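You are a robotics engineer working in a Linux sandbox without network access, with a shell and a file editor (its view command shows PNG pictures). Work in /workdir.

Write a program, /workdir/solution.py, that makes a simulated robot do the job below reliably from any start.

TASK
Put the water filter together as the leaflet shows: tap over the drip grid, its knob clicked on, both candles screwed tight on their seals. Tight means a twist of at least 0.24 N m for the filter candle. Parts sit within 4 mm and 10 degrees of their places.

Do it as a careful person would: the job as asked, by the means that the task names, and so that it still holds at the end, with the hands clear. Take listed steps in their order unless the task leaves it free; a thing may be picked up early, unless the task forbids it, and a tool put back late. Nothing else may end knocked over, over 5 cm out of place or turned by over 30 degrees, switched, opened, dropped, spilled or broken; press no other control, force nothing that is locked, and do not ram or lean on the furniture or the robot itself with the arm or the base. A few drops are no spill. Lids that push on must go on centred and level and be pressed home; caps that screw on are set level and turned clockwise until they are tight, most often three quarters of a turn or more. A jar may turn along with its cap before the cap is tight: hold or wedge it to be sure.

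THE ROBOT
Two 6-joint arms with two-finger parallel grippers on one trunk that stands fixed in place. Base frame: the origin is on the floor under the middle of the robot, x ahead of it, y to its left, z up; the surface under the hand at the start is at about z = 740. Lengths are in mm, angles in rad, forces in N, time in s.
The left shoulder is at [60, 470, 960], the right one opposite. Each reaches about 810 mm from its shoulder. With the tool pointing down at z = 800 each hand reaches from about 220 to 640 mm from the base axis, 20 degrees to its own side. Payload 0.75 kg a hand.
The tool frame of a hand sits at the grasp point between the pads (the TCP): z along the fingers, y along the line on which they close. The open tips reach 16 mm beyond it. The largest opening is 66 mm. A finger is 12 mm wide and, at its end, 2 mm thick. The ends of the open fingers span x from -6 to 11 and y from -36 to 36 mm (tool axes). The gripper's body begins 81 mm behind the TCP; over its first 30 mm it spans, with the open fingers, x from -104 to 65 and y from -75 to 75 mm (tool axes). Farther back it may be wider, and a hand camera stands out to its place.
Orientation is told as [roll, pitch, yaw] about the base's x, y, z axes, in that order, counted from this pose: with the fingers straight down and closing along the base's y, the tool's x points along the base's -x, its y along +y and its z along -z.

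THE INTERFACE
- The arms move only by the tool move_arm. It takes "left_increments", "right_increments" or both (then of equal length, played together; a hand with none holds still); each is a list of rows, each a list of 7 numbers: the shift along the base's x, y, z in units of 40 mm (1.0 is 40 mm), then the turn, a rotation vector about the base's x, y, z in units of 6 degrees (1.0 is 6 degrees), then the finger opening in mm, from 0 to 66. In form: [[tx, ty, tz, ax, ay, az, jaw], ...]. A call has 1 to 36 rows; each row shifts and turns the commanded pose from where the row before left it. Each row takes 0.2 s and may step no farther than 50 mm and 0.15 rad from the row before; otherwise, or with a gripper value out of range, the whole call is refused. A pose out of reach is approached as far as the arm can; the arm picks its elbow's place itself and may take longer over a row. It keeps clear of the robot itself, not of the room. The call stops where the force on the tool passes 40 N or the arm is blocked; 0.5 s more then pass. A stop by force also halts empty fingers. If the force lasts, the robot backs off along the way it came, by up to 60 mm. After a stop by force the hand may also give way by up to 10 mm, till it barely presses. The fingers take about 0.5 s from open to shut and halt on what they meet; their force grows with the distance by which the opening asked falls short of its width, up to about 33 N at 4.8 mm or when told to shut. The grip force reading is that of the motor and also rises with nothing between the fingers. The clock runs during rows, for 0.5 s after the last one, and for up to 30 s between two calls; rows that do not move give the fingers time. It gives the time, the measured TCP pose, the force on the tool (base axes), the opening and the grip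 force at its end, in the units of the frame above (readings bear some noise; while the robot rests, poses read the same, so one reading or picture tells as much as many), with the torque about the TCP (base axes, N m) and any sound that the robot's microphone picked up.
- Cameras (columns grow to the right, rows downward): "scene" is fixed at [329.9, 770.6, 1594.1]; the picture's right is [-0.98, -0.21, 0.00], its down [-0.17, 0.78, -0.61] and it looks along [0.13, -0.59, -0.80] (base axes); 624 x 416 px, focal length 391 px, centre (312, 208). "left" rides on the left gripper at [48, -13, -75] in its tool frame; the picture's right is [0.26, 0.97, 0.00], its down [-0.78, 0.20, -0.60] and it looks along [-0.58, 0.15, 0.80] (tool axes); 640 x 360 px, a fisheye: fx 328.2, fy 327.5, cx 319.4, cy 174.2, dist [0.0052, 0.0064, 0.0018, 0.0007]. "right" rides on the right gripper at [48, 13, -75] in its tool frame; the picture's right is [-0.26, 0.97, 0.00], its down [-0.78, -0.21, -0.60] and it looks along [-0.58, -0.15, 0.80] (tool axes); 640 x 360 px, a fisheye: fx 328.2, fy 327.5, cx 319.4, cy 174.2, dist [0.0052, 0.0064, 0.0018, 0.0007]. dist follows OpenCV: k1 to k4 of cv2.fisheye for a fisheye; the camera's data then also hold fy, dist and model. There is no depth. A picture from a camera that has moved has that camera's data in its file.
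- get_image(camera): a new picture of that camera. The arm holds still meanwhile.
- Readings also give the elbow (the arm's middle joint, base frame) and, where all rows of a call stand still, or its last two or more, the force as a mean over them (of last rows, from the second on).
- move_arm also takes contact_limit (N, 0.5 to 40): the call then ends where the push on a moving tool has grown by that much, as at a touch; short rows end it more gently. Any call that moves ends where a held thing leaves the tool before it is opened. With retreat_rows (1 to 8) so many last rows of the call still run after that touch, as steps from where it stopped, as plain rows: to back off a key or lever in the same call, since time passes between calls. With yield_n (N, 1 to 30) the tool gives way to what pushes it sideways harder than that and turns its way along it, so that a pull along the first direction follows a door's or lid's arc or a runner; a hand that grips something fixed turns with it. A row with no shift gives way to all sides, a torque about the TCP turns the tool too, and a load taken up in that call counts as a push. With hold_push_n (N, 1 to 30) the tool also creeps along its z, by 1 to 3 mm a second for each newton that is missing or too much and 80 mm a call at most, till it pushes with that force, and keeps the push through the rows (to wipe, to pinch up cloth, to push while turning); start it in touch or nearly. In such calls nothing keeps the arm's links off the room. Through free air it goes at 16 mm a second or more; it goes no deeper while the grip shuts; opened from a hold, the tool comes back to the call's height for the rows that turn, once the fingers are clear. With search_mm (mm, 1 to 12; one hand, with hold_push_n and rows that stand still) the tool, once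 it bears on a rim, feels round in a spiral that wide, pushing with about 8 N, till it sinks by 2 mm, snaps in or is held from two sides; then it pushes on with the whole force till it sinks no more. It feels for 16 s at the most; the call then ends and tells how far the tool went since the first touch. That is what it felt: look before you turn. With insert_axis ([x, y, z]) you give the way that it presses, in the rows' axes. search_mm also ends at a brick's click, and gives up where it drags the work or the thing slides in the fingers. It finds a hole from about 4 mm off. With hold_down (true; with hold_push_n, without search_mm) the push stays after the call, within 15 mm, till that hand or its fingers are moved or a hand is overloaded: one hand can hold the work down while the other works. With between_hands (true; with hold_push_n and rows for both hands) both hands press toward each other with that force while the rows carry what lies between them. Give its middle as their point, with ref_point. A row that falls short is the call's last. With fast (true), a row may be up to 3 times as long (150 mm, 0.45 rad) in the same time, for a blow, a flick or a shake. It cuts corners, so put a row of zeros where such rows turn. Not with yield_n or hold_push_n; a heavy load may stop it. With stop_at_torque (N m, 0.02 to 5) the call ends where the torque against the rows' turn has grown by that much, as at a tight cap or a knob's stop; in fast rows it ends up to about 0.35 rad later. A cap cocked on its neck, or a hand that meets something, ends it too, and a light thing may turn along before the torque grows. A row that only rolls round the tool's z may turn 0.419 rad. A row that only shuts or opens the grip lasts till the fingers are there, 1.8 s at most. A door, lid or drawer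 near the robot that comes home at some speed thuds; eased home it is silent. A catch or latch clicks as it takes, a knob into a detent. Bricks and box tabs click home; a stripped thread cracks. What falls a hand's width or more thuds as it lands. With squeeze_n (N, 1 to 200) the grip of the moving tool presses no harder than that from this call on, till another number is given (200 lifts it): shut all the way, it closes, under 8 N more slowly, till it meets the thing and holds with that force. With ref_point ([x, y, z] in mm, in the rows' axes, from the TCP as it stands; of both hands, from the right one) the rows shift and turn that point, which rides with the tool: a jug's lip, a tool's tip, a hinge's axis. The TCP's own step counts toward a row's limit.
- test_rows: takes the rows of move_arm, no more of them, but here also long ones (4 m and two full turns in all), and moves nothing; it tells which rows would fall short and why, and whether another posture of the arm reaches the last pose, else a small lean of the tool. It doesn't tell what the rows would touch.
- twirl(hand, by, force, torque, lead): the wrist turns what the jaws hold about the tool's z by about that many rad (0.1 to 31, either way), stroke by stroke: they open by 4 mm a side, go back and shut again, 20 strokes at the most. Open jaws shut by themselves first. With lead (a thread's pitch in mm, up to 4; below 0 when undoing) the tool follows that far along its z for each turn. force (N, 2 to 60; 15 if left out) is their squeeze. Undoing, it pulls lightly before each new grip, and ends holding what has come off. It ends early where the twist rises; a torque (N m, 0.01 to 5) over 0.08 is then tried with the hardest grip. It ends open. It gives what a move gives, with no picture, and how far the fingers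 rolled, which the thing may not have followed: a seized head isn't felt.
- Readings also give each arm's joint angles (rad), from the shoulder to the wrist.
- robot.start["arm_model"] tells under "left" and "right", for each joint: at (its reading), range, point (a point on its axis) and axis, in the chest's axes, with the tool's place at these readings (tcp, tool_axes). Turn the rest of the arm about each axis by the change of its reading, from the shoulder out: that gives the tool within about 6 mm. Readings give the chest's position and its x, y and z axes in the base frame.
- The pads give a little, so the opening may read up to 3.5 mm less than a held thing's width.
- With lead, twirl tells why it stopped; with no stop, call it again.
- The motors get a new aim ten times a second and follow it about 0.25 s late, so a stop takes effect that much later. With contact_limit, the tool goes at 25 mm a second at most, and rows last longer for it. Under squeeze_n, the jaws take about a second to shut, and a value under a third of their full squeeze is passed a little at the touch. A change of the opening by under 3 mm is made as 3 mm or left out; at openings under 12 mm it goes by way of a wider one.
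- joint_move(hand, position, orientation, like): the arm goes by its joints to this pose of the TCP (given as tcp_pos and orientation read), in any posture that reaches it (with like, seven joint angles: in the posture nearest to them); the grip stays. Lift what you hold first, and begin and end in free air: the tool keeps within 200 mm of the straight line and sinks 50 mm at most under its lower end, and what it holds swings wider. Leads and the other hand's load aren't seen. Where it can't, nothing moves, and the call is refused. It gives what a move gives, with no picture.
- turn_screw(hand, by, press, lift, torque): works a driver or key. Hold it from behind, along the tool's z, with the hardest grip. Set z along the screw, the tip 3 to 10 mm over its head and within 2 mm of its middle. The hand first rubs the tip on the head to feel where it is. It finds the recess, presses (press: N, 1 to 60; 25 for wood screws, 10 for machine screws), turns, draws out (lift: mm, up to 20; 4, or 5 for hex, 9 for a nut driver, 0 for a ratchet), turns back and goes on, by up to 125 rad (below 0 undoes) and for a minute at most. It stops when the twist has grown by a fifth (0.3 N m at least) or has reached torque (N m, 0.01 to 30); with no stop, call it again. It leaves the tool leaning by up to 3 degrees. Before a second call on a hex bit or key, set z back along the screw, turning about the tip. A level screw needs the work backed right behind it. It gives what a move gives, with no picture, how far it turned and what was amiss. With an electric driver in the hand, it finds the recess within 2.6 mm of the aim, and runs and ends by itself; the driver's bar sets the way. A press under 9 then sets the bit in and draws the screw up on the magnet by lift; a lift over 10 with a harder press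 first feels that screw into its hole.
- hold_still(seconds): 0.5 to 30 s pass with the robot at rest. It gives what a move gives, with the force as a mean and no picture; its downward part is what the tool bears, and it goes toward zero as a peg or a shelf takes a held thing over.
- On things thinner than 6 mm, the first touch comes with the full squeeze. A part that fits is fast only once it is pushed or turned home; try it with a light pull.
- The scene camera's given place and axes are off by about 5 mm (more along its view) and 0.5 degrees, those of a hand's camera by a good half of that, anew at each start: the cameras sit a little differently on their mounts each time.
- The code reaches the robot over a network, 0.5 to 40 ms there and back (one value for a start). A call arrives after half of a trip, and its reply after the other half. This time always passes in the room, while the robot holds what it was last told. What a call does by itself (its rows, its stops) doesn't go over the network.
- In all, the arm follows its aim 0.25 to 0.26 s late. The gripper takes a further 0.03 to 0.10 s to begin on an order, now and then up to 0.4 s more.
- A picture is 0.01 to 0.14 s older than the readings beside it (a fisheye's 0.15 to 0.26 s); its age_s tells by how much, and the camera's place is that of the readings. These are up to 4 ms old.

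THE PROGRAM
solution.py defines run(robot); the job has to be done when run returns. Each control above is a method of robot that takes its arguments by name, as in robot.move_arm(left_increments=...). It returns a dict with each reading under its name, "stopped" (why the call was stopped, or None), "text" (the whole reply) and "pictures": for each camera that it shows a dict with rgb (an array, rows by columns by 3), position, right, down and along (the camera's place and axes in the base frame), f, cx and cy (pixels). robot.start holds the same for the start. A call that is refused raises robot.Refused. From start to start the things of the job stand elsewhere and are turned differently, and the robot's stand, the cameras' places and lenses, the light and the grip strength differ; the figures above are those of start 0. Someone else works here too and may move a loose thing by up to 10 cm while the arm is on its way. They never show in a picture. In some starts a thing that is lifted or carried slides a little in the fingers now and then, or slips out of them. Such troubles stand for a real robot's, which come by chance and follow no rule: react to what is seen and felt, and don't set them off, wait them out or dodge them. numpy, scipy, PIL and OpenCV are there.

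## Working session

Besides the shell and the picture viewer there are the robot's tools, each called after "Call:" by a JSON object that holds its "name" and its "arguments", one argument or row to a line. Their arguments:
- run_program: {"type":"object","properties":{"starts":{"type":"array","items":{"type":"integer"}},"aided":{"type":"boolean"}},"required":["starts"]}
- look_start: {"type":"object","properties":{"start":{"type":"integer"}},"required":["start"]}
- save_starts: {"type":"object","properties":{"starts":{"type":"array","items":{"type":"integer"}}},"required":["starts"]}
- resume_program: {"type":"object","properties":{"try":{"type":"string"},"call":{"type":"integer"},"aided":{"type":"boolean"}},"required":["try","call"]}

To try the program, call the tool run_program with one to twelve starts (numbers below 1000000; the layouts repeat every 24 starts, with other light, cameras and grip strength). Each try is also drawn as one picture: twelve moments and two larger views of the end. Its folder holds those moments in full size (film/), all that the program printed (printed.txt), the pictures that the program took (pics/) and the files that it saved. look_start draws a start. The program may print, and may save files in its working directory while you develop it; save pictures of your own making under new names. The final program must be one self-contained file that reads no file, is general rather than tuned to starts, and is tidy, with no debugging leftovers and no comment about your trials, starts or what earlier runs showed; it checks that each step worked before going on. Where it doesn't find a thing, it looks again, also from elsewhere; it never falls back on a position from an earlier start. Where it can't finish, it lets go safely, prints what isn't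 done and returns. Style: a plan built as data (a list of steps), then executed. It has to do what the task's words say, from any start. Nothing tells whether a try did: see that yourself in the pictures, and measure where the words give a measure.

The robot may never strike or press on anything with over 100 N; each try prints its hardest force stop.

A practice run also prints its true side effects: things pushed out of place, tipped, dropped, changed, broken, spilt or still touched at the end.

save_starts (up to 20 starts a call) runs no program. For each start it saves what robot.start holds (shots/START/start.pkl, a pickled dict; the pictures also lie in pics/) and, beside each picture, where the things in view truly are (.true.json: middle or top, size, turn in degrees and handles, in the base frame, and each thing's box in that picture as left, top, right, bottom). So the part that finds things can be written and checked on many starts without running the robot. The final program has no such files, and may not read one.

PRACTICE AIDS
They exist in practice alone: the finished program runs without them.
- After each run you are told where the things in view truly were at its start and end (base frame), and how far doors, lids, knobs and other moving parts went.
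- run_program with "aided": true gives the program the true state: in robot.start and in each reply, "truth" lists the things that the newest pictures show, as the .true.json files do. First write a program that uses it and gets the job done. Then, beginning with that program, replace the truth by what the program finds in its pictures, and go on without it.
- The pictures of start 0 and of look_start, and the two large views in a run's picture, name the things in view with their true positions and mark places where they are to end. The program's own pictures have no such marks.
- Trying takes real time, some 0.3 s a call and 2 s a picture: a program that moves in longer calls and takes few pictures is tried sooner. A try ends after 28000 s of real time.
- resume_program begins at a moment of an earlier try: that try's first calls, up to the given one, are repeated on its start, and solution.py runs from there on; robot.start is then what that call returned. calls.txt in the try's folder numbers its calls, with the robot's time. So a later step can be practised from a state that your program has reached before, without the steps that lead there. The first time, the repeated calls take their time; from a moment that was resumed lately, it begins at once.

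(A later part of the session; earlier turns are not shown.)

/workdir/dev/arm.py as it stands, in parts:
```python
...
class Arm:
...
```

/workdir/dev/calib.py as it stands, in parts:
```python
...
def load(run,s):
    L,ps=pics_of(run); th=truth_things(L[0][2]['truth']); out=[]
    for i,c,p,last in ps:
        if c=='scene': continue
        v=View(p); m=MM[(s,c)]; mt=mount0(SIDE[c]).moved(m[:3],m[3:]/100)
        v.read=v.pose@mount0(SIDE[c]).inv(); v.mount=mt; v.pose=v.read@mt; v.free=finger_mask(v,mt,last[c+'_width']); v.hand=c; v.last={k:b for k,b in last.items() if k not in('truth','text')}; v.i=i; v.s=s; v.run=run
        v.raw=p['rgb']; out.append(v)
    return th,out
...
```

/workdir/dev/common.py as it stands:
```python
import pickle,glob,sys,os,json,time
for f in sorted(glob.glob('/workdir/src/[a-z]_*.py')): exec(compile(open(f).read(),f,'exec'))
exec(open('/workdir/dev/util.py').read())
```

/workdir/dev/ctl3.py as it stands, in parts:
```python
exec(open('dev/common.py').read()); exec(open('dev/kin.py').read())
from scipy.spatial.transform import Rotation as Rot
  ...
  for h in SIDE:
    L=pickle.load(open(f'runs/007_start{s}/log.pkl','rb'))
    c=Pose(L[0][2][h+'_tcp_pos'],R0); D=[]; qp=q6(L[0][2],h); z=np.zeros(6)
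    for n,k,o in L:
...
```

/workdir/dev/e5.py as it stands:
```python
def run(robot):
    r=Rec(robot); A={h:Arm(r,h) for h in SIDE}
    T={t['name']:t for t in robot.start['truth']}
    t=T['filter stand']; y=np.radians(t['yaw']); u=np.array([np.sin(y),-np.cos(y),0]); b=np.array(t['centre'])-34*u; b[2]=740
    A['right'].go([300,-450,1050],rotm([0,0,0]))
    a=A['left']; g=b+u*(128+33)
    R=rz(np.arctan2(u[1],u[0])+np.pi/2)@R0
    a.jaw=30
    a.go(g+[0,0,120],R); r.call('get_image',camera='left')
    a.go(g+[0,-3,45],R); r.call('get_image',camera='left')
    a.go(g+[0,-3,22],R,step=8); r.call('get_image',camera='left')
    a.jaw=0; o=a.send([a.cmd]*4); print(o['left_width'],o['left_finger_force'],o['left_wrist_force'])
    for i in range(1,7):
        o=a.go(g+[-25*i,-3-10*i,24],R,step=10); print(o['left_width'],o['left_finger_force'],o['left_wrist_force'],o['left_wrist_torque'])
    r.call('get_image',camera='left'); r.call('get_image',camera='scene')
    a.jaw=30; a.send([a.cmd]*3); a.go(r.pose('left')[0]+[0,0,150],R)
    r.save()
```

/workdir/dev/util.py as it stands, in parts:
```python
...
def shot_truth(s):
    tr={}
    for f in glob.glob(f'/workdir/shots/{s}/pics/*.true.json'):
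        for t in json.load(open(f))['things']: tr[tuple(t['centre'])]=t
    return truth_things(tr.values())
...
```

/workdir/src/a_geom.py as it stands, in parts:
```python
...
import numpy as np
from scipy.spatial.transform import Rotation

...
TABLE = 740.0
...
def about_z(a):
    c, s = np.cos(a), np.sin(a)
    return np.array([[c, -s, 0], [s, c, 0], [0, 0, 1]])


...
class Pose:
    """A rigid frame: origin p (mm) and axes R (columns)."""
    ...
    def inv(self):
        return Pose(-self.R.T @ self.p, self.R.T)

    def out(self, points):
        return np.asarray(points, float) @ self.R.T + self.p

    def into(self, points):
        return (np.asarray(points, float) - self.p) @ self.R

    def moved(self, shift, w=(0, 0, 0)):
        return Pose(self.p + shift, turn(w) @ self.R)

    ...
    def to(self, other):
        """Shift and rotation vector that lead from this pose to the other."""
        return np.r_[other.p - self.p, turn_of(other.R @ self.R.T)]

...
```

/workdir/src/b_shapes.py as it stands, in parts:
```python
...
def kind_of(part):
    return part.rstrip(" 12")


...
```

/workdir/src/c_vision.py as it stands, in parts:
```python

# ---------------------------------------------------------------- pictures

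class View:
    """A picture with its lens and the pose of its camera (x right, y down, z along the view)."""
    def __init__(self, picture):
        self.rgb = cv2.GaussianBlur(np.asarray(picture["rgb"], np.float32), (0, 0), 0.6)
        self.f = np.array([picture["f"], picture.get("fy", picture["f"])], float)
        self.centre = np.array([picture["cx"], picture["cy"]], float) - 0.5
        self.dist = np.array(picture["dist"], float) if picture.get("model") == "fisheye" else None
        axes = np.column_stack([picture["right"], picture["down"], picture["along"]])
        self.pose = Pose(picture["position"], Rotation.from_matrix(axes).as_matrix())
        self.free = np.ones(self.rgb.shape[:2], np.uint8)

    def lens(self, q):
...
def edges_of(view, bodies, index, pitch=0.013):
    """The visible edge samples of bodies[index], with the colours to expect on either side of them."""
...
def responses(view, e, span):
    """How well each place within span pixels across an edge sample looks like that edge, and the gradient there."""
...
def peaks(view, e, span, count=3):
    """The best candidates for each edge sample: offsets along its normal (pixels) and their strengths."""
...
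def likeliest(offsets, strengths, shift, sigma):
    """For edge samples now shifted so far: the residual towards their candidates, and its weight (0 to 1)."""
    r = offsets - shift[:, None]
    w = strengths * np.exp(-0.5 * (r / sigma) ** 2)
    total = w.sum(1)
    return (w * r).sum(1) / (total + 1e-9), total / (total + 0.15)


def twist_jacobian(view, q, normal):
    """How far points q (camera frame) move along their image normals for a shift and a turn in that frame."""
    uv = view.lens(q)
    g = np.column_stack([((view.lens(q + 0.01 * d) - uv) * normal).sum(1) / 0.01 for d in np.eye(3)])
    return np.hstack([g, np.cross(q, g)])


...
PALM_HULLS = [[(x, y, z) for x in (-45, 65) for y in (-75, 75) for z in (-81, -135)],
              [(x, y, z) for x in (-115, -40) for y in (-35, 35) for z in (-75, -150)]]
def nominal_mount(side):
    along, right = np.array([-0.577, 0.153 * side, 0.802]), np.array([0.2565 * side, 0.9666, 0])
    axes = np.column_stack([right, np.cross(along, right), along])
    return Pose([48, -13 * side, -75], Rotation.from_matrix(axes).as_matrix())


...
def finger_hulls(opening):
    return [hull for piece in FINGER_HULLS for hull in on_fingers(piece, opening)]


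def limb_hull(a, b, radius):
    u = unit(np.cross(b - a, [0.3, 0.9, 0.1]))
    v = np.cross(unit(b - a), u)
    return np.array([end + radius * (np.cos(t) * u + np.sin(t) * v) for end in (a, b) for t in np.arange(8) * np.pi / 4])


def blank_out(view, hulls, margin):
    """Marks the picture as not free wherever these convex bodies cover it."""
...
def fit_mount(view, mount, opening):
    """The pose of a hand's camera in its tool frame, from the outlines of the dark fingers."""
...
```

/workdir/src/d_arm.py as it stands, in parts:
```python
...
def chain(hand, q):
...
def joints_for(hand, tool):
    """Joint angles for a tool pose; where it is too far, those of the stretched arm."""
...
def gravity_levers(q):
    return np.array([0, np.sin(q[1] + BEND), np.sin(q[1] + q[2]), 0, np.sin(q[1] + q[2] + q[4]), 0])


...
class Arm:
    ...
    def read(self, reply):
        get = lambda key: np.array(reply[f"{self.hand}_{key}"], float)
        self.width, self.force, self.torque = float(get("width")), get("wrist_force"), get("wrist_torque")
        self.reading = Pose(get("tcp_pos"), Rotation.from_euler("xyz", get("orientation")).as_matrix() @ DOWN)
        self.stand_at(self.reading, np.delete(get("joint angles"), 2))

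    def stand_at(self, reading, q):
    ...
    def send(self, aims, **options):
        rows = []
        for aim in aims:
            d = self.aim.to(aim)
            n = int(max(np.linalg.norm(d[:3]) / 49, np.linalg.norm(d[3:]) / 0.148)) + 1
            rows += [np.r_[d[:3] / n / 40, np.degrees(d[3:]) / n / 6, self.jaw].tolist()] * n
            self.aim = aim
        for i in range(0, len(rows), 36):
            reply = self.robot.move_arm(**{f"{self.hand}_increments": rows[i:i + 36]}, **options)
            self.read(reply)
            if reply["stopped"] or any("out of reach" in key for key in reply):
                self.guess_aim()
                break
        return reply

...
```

```bash
cd /workdir; cat > src/e_world.py <<'E'


# ---------------------------------------------------------------- what is believed about arms, cameras and parts

def carried(lever):
    """Maps the shift and turn of a frame to those of a point that rides on it at this lever."""
    M = np.eye(6)
    M[:3, 3:] = np.cross(np.eye(3), lever).T
    return M


def twice(R):
    return np.kron(np.eye(2), R)


def spread(sideways, upward, tilt, spin):
    return np.diag(np.array([sideways, sideways, upward, tilt, tilt, spin], float) ** 2)


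class Belief:
    """Named poses and vectors with the joint covariance of their errors: an extended Kalman filter."""

    def __init__(self):
        self.value, self.index, self.cov = {}, {}, np.zeros((0, 0))

    def rows(self, name):
        return np.eye(len(self.cov))[self.index[name]]

    def set(self, name, value, noise, source=None):
        """Gives an entry a new value, whose error is the noise plus source times the errors so far."""
        if name not in self.index:
            self.index[name] = slice(len(self.cov), len(self.cov) + len(noise))
            self.cov = np.pad(self.cov, (0, len(noise)))
        F = np.eye(len(self.cov))
        F[self.index[name]] = 0 if source is None else np.pad(source, ((0, 0), (0, len(F) - source.shape[1])))
        self.cov = F @ self.cov @ F.T
        self.cov[self.index[name], self.index[name]] += noise
        self.value[name] = value

    def shifted(self, dx):
        steps = {name: dx[i] for name, i in self.index.items()}
        return {name: v.moved(steps[name][:3], steps[name][3:]) if isinstance(v, Pose) else v + steps[name]
                for name, v in self.value.items()}

    def gain(self, G, information):
        return np.linalg.solve(np.eye(len(G)) + G @ self.cov @ G.T @ information, G @ self.cov).T

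    def update(self, G, information, pull):
        """Takes in a measurement of G times the errors, given as information matrix and information vector."""
        K = self.gain(G, information)
        self.value = self.shifted(K @ pull)
        self.cov = self.cov - K @ information @ G @ self.cov
        self.cov = (self.cov + self.cov.T) / 2

    def observe(self, G, residual, sigma):
        information = np.diag(np.broadcast_to(1 / np.square(sigma), len(G)))
        self.update(G, information, information @ residual)


Term = namedtuple("Term", "edges A G offsets strengths contrast")
Sighting = namedtuple("Sighting", "samples match")
UNSEEN = Sighting(0, 0.0)
PLAY = 0.0013
MODEL_ERROR = spread(0.2, 0.4, 0.003, 0.004)


def edge_equations(term, shift, sigma):
    """Information and pull of a part's edges on its pose before the camera, once it is shifted so far."""
    r, w = likeliest(term.offsets, term.strengths, term.A @ shift, sigma)
    weighted = term.A.T * w / (3 * sigma ** 2)
    soften = np.linalg.inv(np.eye(6) + weighted @ term.A @ MODEL_ERROR)
    match = (w * term.contrast).sum() / (term.contrast.sum() + 1e-9)
    return soften @ weighted @ term.A, soften @ weighted @ (r + term.A @ shift), match


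def best_shift(term, cov):
    """The pose error that fits a part's edges best, sought from many starts within what its covariance allows."""
    values, vectors = np.linalg.eigh(cov)
    root = vectors * np.sqrt(np.maximum(values, 0))
    B = term.A @ root
    blur = np.sqrt((B * B).sum(1).mean())
    u = np.random.default_rng(0).normal(size=(48 if blur > 1.5 else 6, 6)) * 1.3
    u[0] = 0
    for sigma in np.repeat(np.geomspace(max(0.8, 0.4 * blur), 0.8, 4), 3):
        r, w = likeliest(term.offsets, term.strengths, u @ B.T, sigma)
        weighted = B.T * w[:, None] / sigma ** 2
        u = u + np.linalg.solve(weighted @ B + np.eye(6), weighted @ r[..., None] - u[..., None])[..., 0]
    return root @ u[((w * (0.2 + term.contrast)).sum(1) - 0.5 * (u * u).sum(1)).argmax()]


class World(Belief):
    """The true places of the tools, the cameras and the parts, as far as readings and pictures tell them."""

    def __init__(self, robot, arms):
        super().__init__()
        self.robot, self.arms = robot, arms
        self.holder, self.stated_mount = {}, {}
        self.set("scene", View(robot.start["pictures"]["scene"]).pose, spread(5, 7, 0.009, 0.009))
        for hand, arm in arms.items():
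            offsets, flex = [0.015, 0.01, 0.01, 0.045, 0.035, 0.045], [0.004] * 6
            backlash = -np.array([0.4, 1.2, 1.5, 0.8, 1.3, 0.6]) / 1000
            self.set((hand, "joints"), np.r_[np.zeros(12), backlash], np.diag(np.r_[offsets, flex, [0.0007] * 6] ** 2))
            self.set((hand, "play"), np.zeros(6), PLAY ** 2 * np.eye(6))
            self.set((hand, "shift"), np.zeros(3), np.diag([64.0, 64.0, 16.0]))
            self.set((hand, "mount"), nominal_mount(SIDES[hand]), spread(2.5, 2.5, 0.0035, 0.0035))
            self.observe(self.frame(hand)[1][:3], np.zeros(3), 4.0)
            self.stated_mount[hand] = arm.reading.inv() @ View(robot.start["pictures"][hand]).pose

    # ---- frames

    def joint_error(self, hand, q, sense):
        features = np.hstack([np.eye(6), np.diag(gravity_levers(q)), np.diag(sense)])
        return features @ self.value[hand, "joints"] + self.value[hand, "play"], features

    def links(self, hand, q):
        """The true chain of an arm at the readings q."""
        c = chain(hand, q + self.joint_error(hand, q, self.arms[hand].sense)[0])
        return c._replace(tool=c.tool.moved(self.value[hand, "shift"]))

    def readings_for(self, hand, tool):
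        """The joint readings at which the tool truly has this pose."""
        q, arm = joints_for(hand, tool.moved(-self.value[hand, "shift"])), self.arms[hand]
        way = q - self.joint_error(hand, q, arm.sense)[0] - arm.q
        return q - self.joint_error(hand, q, np.where(np.abs(way) > 0.004, np.sign(way), arm.sense))[0]

    def frame(self, name):
        """The pose of a tool, camera or part in the room, and how it depends on the errors."""
        if name in SIDES:
            arm = self.arms[name]
            c, features = self.links(name, arm.q), self.joint_error(name, arm.q, arm.sense)[1]
            G = c.jacobian @ (features @ self.rows((name, "joints")) + self.rows((name, "play")))
            G[:3] += self.rows((name, "shift"))
            return c.tool, G
        hand = name[0] if isinstance(name, tuple) else self.holder.get(name)
        if hand is None:
            return self.value[name], self.rows(name)
        tool, G = self.frame(hand)
        return tool @ self.value[name], carried(tool.R @ self.value[name].p) @ G + twice(tool.R) @ self.rows(name)

    def pose(self, name):
        if name in SIDES:
            return self.links(name, self.arms[name].q).tool
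        return self.pose(self.holder[name]) @ self.value[name] if self.holder.get(name) else self.value[name]

    @property
    def parts(self):
        return list(self.holder)

    def held_by(self, hand):
        return next((part for part, holder in self.holder.items() if holder == hand), None)

    # ---- changes

    def put(self, part, pose, noise, on=None):
        """The part now stands at this pose; on names the part or tool from whose frame that was reckoned."""
        source = None
        if on is not None:
            base, G = self.frame(on)
            source = carried(pose.p - base.p) @ G
        self.holder[part] = None
        self.set(part, pose, noise, source)

    def put_on_table(self, part, xy, yaw, doubt):
        self.put(part, Pose([xy[0], xy[1], TABLE], about_z(yaw)), spread(doubt, 0.2, 0.001, doubt / 70))

    def hold(self, part, hand, pose_in_tool):
        self.holder[part] = hand
        self.set(part, pose_in_tool, np.zeros((6, 6)))

    def loosen(self, name, noise):
        """Adds doubt to a pose; a held part turns about the point between the pads."""
        M = carried(self.value[name].p) if self.holder.get(name) else np.eye(6)
        self.cov[self.index[name], self.index[name]] += M @ noise @ M.T

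    def loosen_together(self, parts, noise):
        S = sum(self.rows(part).T @ carried(self.value[part].p - self.value[parts[0]].p) for part in parts)
        self.cov += S @ noise @ S.T

    def age_play(self):
        for hand, arm in self.arms.items():
            kept, arm.travelled = np.exp(-arm.travelled / 0.25), 0.0
            self.set((hand, "play"), kept * self.value[hand, "play"], (1 - kept ** 2) * PLAY ** 2 * np.eye(6),
                     kept * self.rows((hand, "play")))

    # ---- pictures

    def take(self, camera):
        """A new picture, with its camera's true pose and with the robot blanked out."""
        view = View(self.robot.get_image(camera=camera)["pictures"][camera])
        view.camera = (camera, "mount") if camera in SIDES else camera
        if camera in SIDES:
            self.arms[camera].stand_at(view.pose @ self.stated_mount[camera].inv(), self.arms[camera].q)
        self.age_play()
        return view

    def hide_robot(self, view):
        view.pose, view.free = self.frame(view.camera)[0], np.ones_like(view.free)
        for hand, arm in self.arms.items():
            c, hulls = self.links(hand, arm.q), finger_hulls(arm.width)
            own = view.camera == (hand, "mount")
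            hulls = [c.tool.out(hull) for hull in (hulls if own else hulls + PALM_HULLS)]
            limbs = [(c.shoulder, c.elbow, 70), (c.elbow, c.wrist, 45), (c.wrist, c.tool.out([0, 0, -110]), 45)]
            blank_out(view, hulls + ([] if own else [limb_hull(*limb) for limb in limbs]), 4)

    def term(self, view, part, span=None):
        """A part's edges in the picture, as equations in its pose before the camera."""
        view.pose, camera_errors = self.frame(view.camera)
        pose, G = self.frame(part)
        bodies = [(SHAPES[kind_of(p)], self.pose(p)) for p in self.parts]
        e = edges_of(view, bodies, self.parts.index(part))
        if len(e.uv) < 6:
            return None
        points = pose.out(e.points)
        g = twist_jacobian(view, view.pose.into(points), e.normal)[:, :3] @ view.pose.R.T
        A, G = np.hstack([g, np.cross(points - pose.p, g)]), G - carried(pose.p - view.pose.p) @ camera_errors
        if span is None:
            span = int(np.clip(3 * np.sqrt(((A @ G @ self.cov @ G.T) * A).sum(1).max()) + 3, 4, 45))
        contrast = np.minimum(np.linalg.norm(np.log((e.outside + 10) / (e.inside + 10)), axis=1) / 0.6, 1) ** 2
        return Term(e, A, G, *peaks(view, e, span, 3 + span // 12), contrast)

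    def swing_camera(self, view):
        """Finds the turn of a hand's camera at which all parts together fit best, while it is still far off."""
        terms = [(t.edges, self.pose(p)) for p in self.parts if (t := self.term(view, p, 4))]
        if not terms:
            return
        score = cv2.dilate(np.vstack([responses(view, e, 45)[0] for e, _ in terms]), np.ones((1, 3)))
        J = np.vstack([twist_jacobian(view, view.pose.into(p.out(e.points)), e.normal)[:, 3:] for e, p in terms])
        score, J = score[::1 + len(J) // 500], J[::1 + len(J) // 500]
        fine, coarse = np.arange(-0.1, 0.101, 0.005), np.arange(-0.075, 0.076, 0.015)
        turns = np.stack(np.meshgrid(fine, fine, coarse), -1).reshape(-1, 3)
        totals = [score[np.arange(len(J)), np.clip(np.round(w @ J.T).astype(int) + 45, 0, 90)].sum(1)
                  for w in np.array_split(turns, 8)]
        best, G = -view.pose.R @ turns[np.concatenate(totals).argmax()], self.frame(view.camera)[1]
        self.observe(G, np.r_[0, 0, 0, best], np.array([6, 6, 6, 0.012, 0.012, 0.012]))

    def fit(self, view, parts=None):
        """Corrects the belief by a picture, and tells how well each part was seen where it is now believed to be."""
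        self.hide_robot(view)
        prior_value, prior_cov = dict(self.value), self.cov
        G = self.frame(view.camera)[1][3:]
        if view.camera != "scene" and np.trace(G @ self.cov @ G.T) > 0.02 ** 2:
            self.swing_camera(view)
        worth = {p: t.contrast.sum() for p in parts or self.parts if (t := self.term(view, p, 4))}
        seen, trusted = {}, []
        for part in sorted(worth, key=worth.get, reverse=True):
            term = self.term(view, part)
            if term:
                information, pull, match = edge_equations(term, best_shift(term, term.G @ self.cov @ term.G.T), 0.8)
                seen[part] = Sighting(term.contrast.sum(), match)
                if match > 0.3:
                    self.update(term.G, information, pull)
                    trusted.append(part)
        for sigma in (1.2, 0.7):
            terms = {p: t for p in trusted if (t := self.term(view, p, 4))}
            dx = np.zeros(len(self.cov))
            for name, v in prior_value.items():
                dx[self.index[name]] = v.to(self.value[name]) if isinstance(v, Pose) else self.value[name] - v
            self.value, self.cov = dict(prior_value), prior_cov
            if not terms:
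                break
            G, shifts = np.vstack([t.G for t in terms.values()]), np.zeros((len(terms), 6))
            for _ in range(4):
                equations = [edge_equations(t, shift, sigma) for t, shift in zip(terms.values(), shifts)]
                information = block_diag(*[e[0] for e in equations])
                pull = np.concatenate([e[1] for e in equations]) + information @ G @ dx
                shifts = (G @ (self.gain(G, information) @ pull - dx)).reshape(-1, 6)
            self.update(G, information, pull)
            seen.update({p: Sighting(t.contrast.sum(), e[2]) for (p, t), e in zip(terms.items(), equations)})
        view.pose = self.frame(view.camera)[0]
        return seen

    def look(self, camera, parts=None):
        return self.fit(self.take(camera), parts)

    def calibrate_camera(self, hand):
        view = self.take(hand)
        mount, fit = fit_mount(view, nominal_mount(SIDES[hand]), self.arms[hand].width)
        if fit > 0.7:
            self.observe(self.rows((hand, "mount")), self.value[hand, "mount"].to(mount),
                         np.array([0.3, 0.3, 0.5, 0.0025, 0.0025, 0.0025]))
        return view, fit > 0.7
E
python3 - <<'E'
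s=open('/workdir/src/c_vision.py').read()
s=s.replace('''    r = offsets - shift[:, None]
    w = strengths * np.exp(-0.5 * (r / sigma) ** 2)
    total = w.sum(1)
    return (w * r).sum(1) / (total + 1e-9), total / (total + 0.15)''','''    r = offsets - shift[..., None]
    w = strengths * np.exp(-0.5 * (r / sigma) ** 2)
    total = w.sum(-1)
    return (w * r).sum(-1) / (total + 1e-9), total / (total + 0.15)''')
s=s.replace('''        self.free = np.ones(self.rgb.shape[:2], np.uint8)
''','''        self.free, self.camera = np.ones(self.rgb.shape[:2], np.uint8), None
''')
open('/workdir/src/c_vision.py','w').write(s)
s=open('/workdir/src/a_geom.py').read()
s=s.replace("from scipy.spatial.transform","from scipy.linalg import block_diag\nfrom scipy.spatial.transform")
open('/workdir/src/a_geom.py','w').write(s)
E
cat > dev/t.py <<'E'
exec(open('dev/common.py').read())
s=int(sys.argv[1]); L=pickle.load(open(f'runs/007_start{s}/log.pkl','rb'))
class Fake:
    start=L[0][2]
    def get_image(self,camera): return self.o
rb=Fake(); arms={h:Arm(rb,h) for h in SIDES}; W=World(rb,arms); rng=np.random.default_rng(0); T={}
for k,p in shot_truth(s):
    n=k if k not in('seal','candle') else k+(' 2' if k+' 1' in T else ' 1'); T[n]=p
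    W.put_on_table(n,p.p[:2]+rng.normal(size=2)*2+[4,-3],p.yaw,3)
W.loosen_together(W.parts,spread(6,0.01,1e-4,0.005)); cal=set(); n=0
for name,k,o in L[1:]:
    if name=='move_arm':
        for h in SIDES:
            if h+'_tcp_pos' in o: arms[h].read(o)
    elif name=='get_image':
        rb.o=o; c=k['camera']; t=time.time()
        if c in SIDES and (arms[c].q[4]<0.4): continue
        if c in SIDES and c not in cal: v,ok=W.calibrate_camera(c); cal.add(c)
        else: v=W.take(c)
        p0=W.frame(v.camera)[0]; seen=W.fit(v); d=p0.to(v.pose); n+=1
        E=np.array([W.pose(p).p-T[p].p for p in T])
        if n%3==0 or n<5: print(c,round(time.time()-t,1),d[:3],d[3:]*1e3,'parts',E.mean(0),E.std(0),' '.join(f'{p[:4]}:{x.samples:.0f}/{x.match:.2f}' for p,x in seen.items()))
for h in SIDES: print(W.value[h,'joints']*1e3,W.value[h,'shift'])
E
export OMP_NUM_THREADS=1; python3 dev/t.py 1
```

```text
scene 1.0 [ 1.44 -1.73  0.1 ] [-4.48 -5.83 -4.42] parts [ 1.35 -0.45  0.  ] [0.71 0.59 0.01] tap :154/0.55 dish:139/0.61 stan:125/0.63 cand:96/0.57 lid:49/0.67 cart:30/0.66 cage:29/0.76 seal:22/0.62 seal:20/0.65 cand:20/0.74 grid:17/0.76 cand:20/0.67 knob:13/0.75
left 1.3 [ 0.8   1.96 -0.94] [-20.24 -24.67 -27.52] parts [3.17 0.99 0.  ] [0.84 0.58 0.02] dish:286/0.64 tap :240/0.44 stan:154/0.64 cage:78/0.74 seal:34/0.74 grid:32/0.82 knob:30/0.69 cand:26/0.64
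left 0.8 [ 1.11  0.54 -0.6 ] [ 3.6  -2.68 -2.77] parts [1.88 1.94 0.  ] [0.51 0.66 0.02] stan:345/0.61 dish:150/0.67 cage:64/0.70 cand:61/0.65 lid:62/0.69 tap :52/0.57 cand:46/0.76 cart:45/0.71
left 0.4 [ 0.02  0.13 -1.05] [ 0.55 -1.54  0.14] parts [2.12 2.13 0.  ] [0.52 0.65 0.03] tap :340/0.58 dish:246/0.61 stan:49/0.69 cart:42/0.65
left 0.7 [-0.6   0.17 -0.73] [3.93 1.11 0.16] parts [1.99 1.95 0.  ] [0.48 0.5  0.04] stan:292/0.62 grid:67/0.78 cand:46/0.74 cand:46/0.78 tap :30/0.58 cage:17/0.72 cand:15/0.74 cart:10/0.55
left 0.7 [-0.01 -0.16  0.49] [-1.26 -1.48 -1.16] parts [1.98 2.   0.  ] [0.49 0.5  0.06] stan:359/0.58 cand:274/0.69 seal:54/0.81 cand:46/0.63 lid:46/0.47 cand:35/0.76 tap :32/0.29
left 0.5 [-0.5  -0.09 -1.15] [0.46 5.22 0.68] parts [ 1.83  2.01 -0.  ] [0.53 0.51 0.07] tap :418/0.56 stan:101/0.63 dish:72/0.64 cart:9/0.53
left 0.5 [-0.31 -0.01 -0.55] [-0.16  2.05  1.13] parts [1.89 1.99 0.  ] [0.53 0.47 0.08] tap :318/0.48 dish:265/0.60 stan:99/0.66 cage:99/0.72 grid:31/0.77 knob:9/0.77
left 0.7 [-0.52 -1.18  0.76] [-1.25  1.61 -0.04] parts [1.97 2.   0.  ] [0.55 0.43 0.1 ] stan:400/0.57 cand:146/0.61 lid:88/0.69 cand:48/0.75 cand:37/0.70 seal:31/0.70 knob:29/0.67 cage:22/0.80 seal:10/0.77
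left 0.9 [-0.11  0.21  0.48] [-1.04 -1.21  0.34] parts [2.01 1.99 0.  ] [0.55 0.43 0.1 ] stan:272/0.63 cand:177/0.62 tap :139/0.50 dish:80/0.66 cage:46/0.68 cart:45/0.65 lid:36/0.42 seal:32/0.79 seal:27/0.79 cand:16/0.74 grid:15/0.80 cand:15/0.65
left 0.9 [ 0.24 -0.02 -0.04] [-0.68 -0.17  0.74] parts [1.95 1.93 0.  ] [0.54 0.42 0.12] tap :192/0.41 stan:176/0.64 cand:174/0.59 dish:65/0.61 cage:53/0.71 lid:52/0.64 grid:43/0.78 cand:41/0.73 seal:36/0.76 cand:34/0.73 seal:29/0.79 knob:19/0.65 cart:9/0.57
left 1.1 [ 0.03 -0.33  0.59] [-3.18 -1.33  0.6 ] parts [1.95 1.97 0.  ] [0.54 0.4  0.13] tap :258/0.60 stan:255/0.63 cand:147/0.59 dish:90/0.57 lid:69/0.68 cage:60/0.76 cand:37/0.75 seal:26/0.65 cand:24/0.48 cart:18/0.79 grid:13/0.74
right 0.9 [-1.59  6.9  -4.13] [-51.53 -68.57 -21.58] parts [ 0.21 -0.51  0.  ] [0.28 0.33 0.14] cand:218/0.68 lid:79/0.86 cand:67/0.76 seal:54/0.79 seal:35/0.79
right 0.7 [-0.14 -0.09  1.04] [ 1.34 -0.53  0.98] parts [ 0.45 -0.39  0.  ] [0.27 0.28 0.16] cand:257/0.61 lid:102/0.78 stan:79/0.66 cand:56/0.77 cand:41/0.80 grid:15/0.81 seal:9/0.80
right 0.9 [-0.48  0.49 -0.55] [0.18 3.1  1.02] parts [ 0.37 -0.34 -0.  ] [0.29 0.29 0.17] cand:227/0.68 stan:126/0.63 cand:52/0.72 lid:40/0.87 cand:40/0.72 grid:38/0.82 tap :35/0.48 dish:26/0.61 seal:24/0.81 knob:15/0.78 seal:9/0.80
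right 0.5 [-0.61  0.08 -3.49] [-5.26 12.35  0.4 ] parts [ 0.29 -0.33 -0.  ] [0.31 0.3  0.18] cand:210/0.19 stan:135/0.28 tap :103/0.23 lid:102/0.79 cand:46/0.75 cand:43/0.73
right 0.7 [ 0.23 -0.47 -0.03] [-1.95 -0.91  0.95] parts [ 0.3  -0.31 -0.  ] [0.31 0.3  0.18] cand:210/0.63 lid:69/0.87 cand:56/0.77 seal:35/0.82 cand:34/0.81 stan:31/0.67 grid:25/0.84 seal:8/0.84
right 0.9 [-0.99 -0.22  0.04] [-0.47  3.88  0.27] parts [ 0.24 -0.32 -0.  ] [0.34 0.29 0.2 ] stan:263/0.61 cand:184/0.66 dish:154/0.54 cand:82/0.72 lid:55/0.86 grid:45/0.76 cage:43/0.73 seal:43/0.82 knob:19/0.78 tap :16/0.63 seal:18/0.82
right 0.8 [-0.39  0.41 -0.  ] [0.82 0.72 1.34] parts [ 0.25 -0.31 -0.  ] [0.34 0.29 0.2 ] cand:245/0.70 stan:141/0.64 tap :97/0.44 cand:53/0.74 cand:52/0.72 seal:40/0.75 seal:36/0.83 grid:29/0.78 lid:11/0.84
right 0.8 [-0.38  0.45  0.44] [ 1.91 -0.62  0.37] parts [ 0.32 -0.3  -0.  ] [0.32 0.27 0.2 ] stan:326/0.62 cand:279/0.74 tap :216/0.46 cand:82/0.78 seal:53/0.82 cart:37/0.50 cand:27/0.77 seal:9/0.77
right 0.8 [-0.11 -0.03  1.32] [ 2.55 -1.44 -1.11] parts [ 0.34 -0.28 -0.  ] [0.32 0.27 0.21] stan:289/0.64 cand:231/0.70 tap :98/0.48 cand:55/0.73 dish:43/0.62 knob:21/0.78 cand:15/0.79 cage:3/0.66
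right 0.7 [-0.1   0.25  0.29] [ 0.49 -1.04  1.31] parts [ 0.34 -0.28 -0.  ] [0.32 0.27 0.21] cand:258/0.63 stan:141/0.64 cand:72/0.74 lid:66/0.87 seal:57/0.81 seal:47/0.83 grid:45/0.81 tap :32/0.43 cand:26/0.79
[ -3.53   1.08   3.7   10.82 -30.94 -39.65   0.     2.14   0.     0.     0.15   0.    -0.59  -0.9   -1.87  -0.66  -1.45  -1.12] [-4.63  0.42  1.25]
[ 24.19   4.02  -6.34 -69.24 -35.87  70.89   0.    -0.66  -1.06   0.    -2.12   0.    -0.11  -1.62  -0.88  -0.9   -0.95  -0.45] [-5.87  1.17 -0.51]
```

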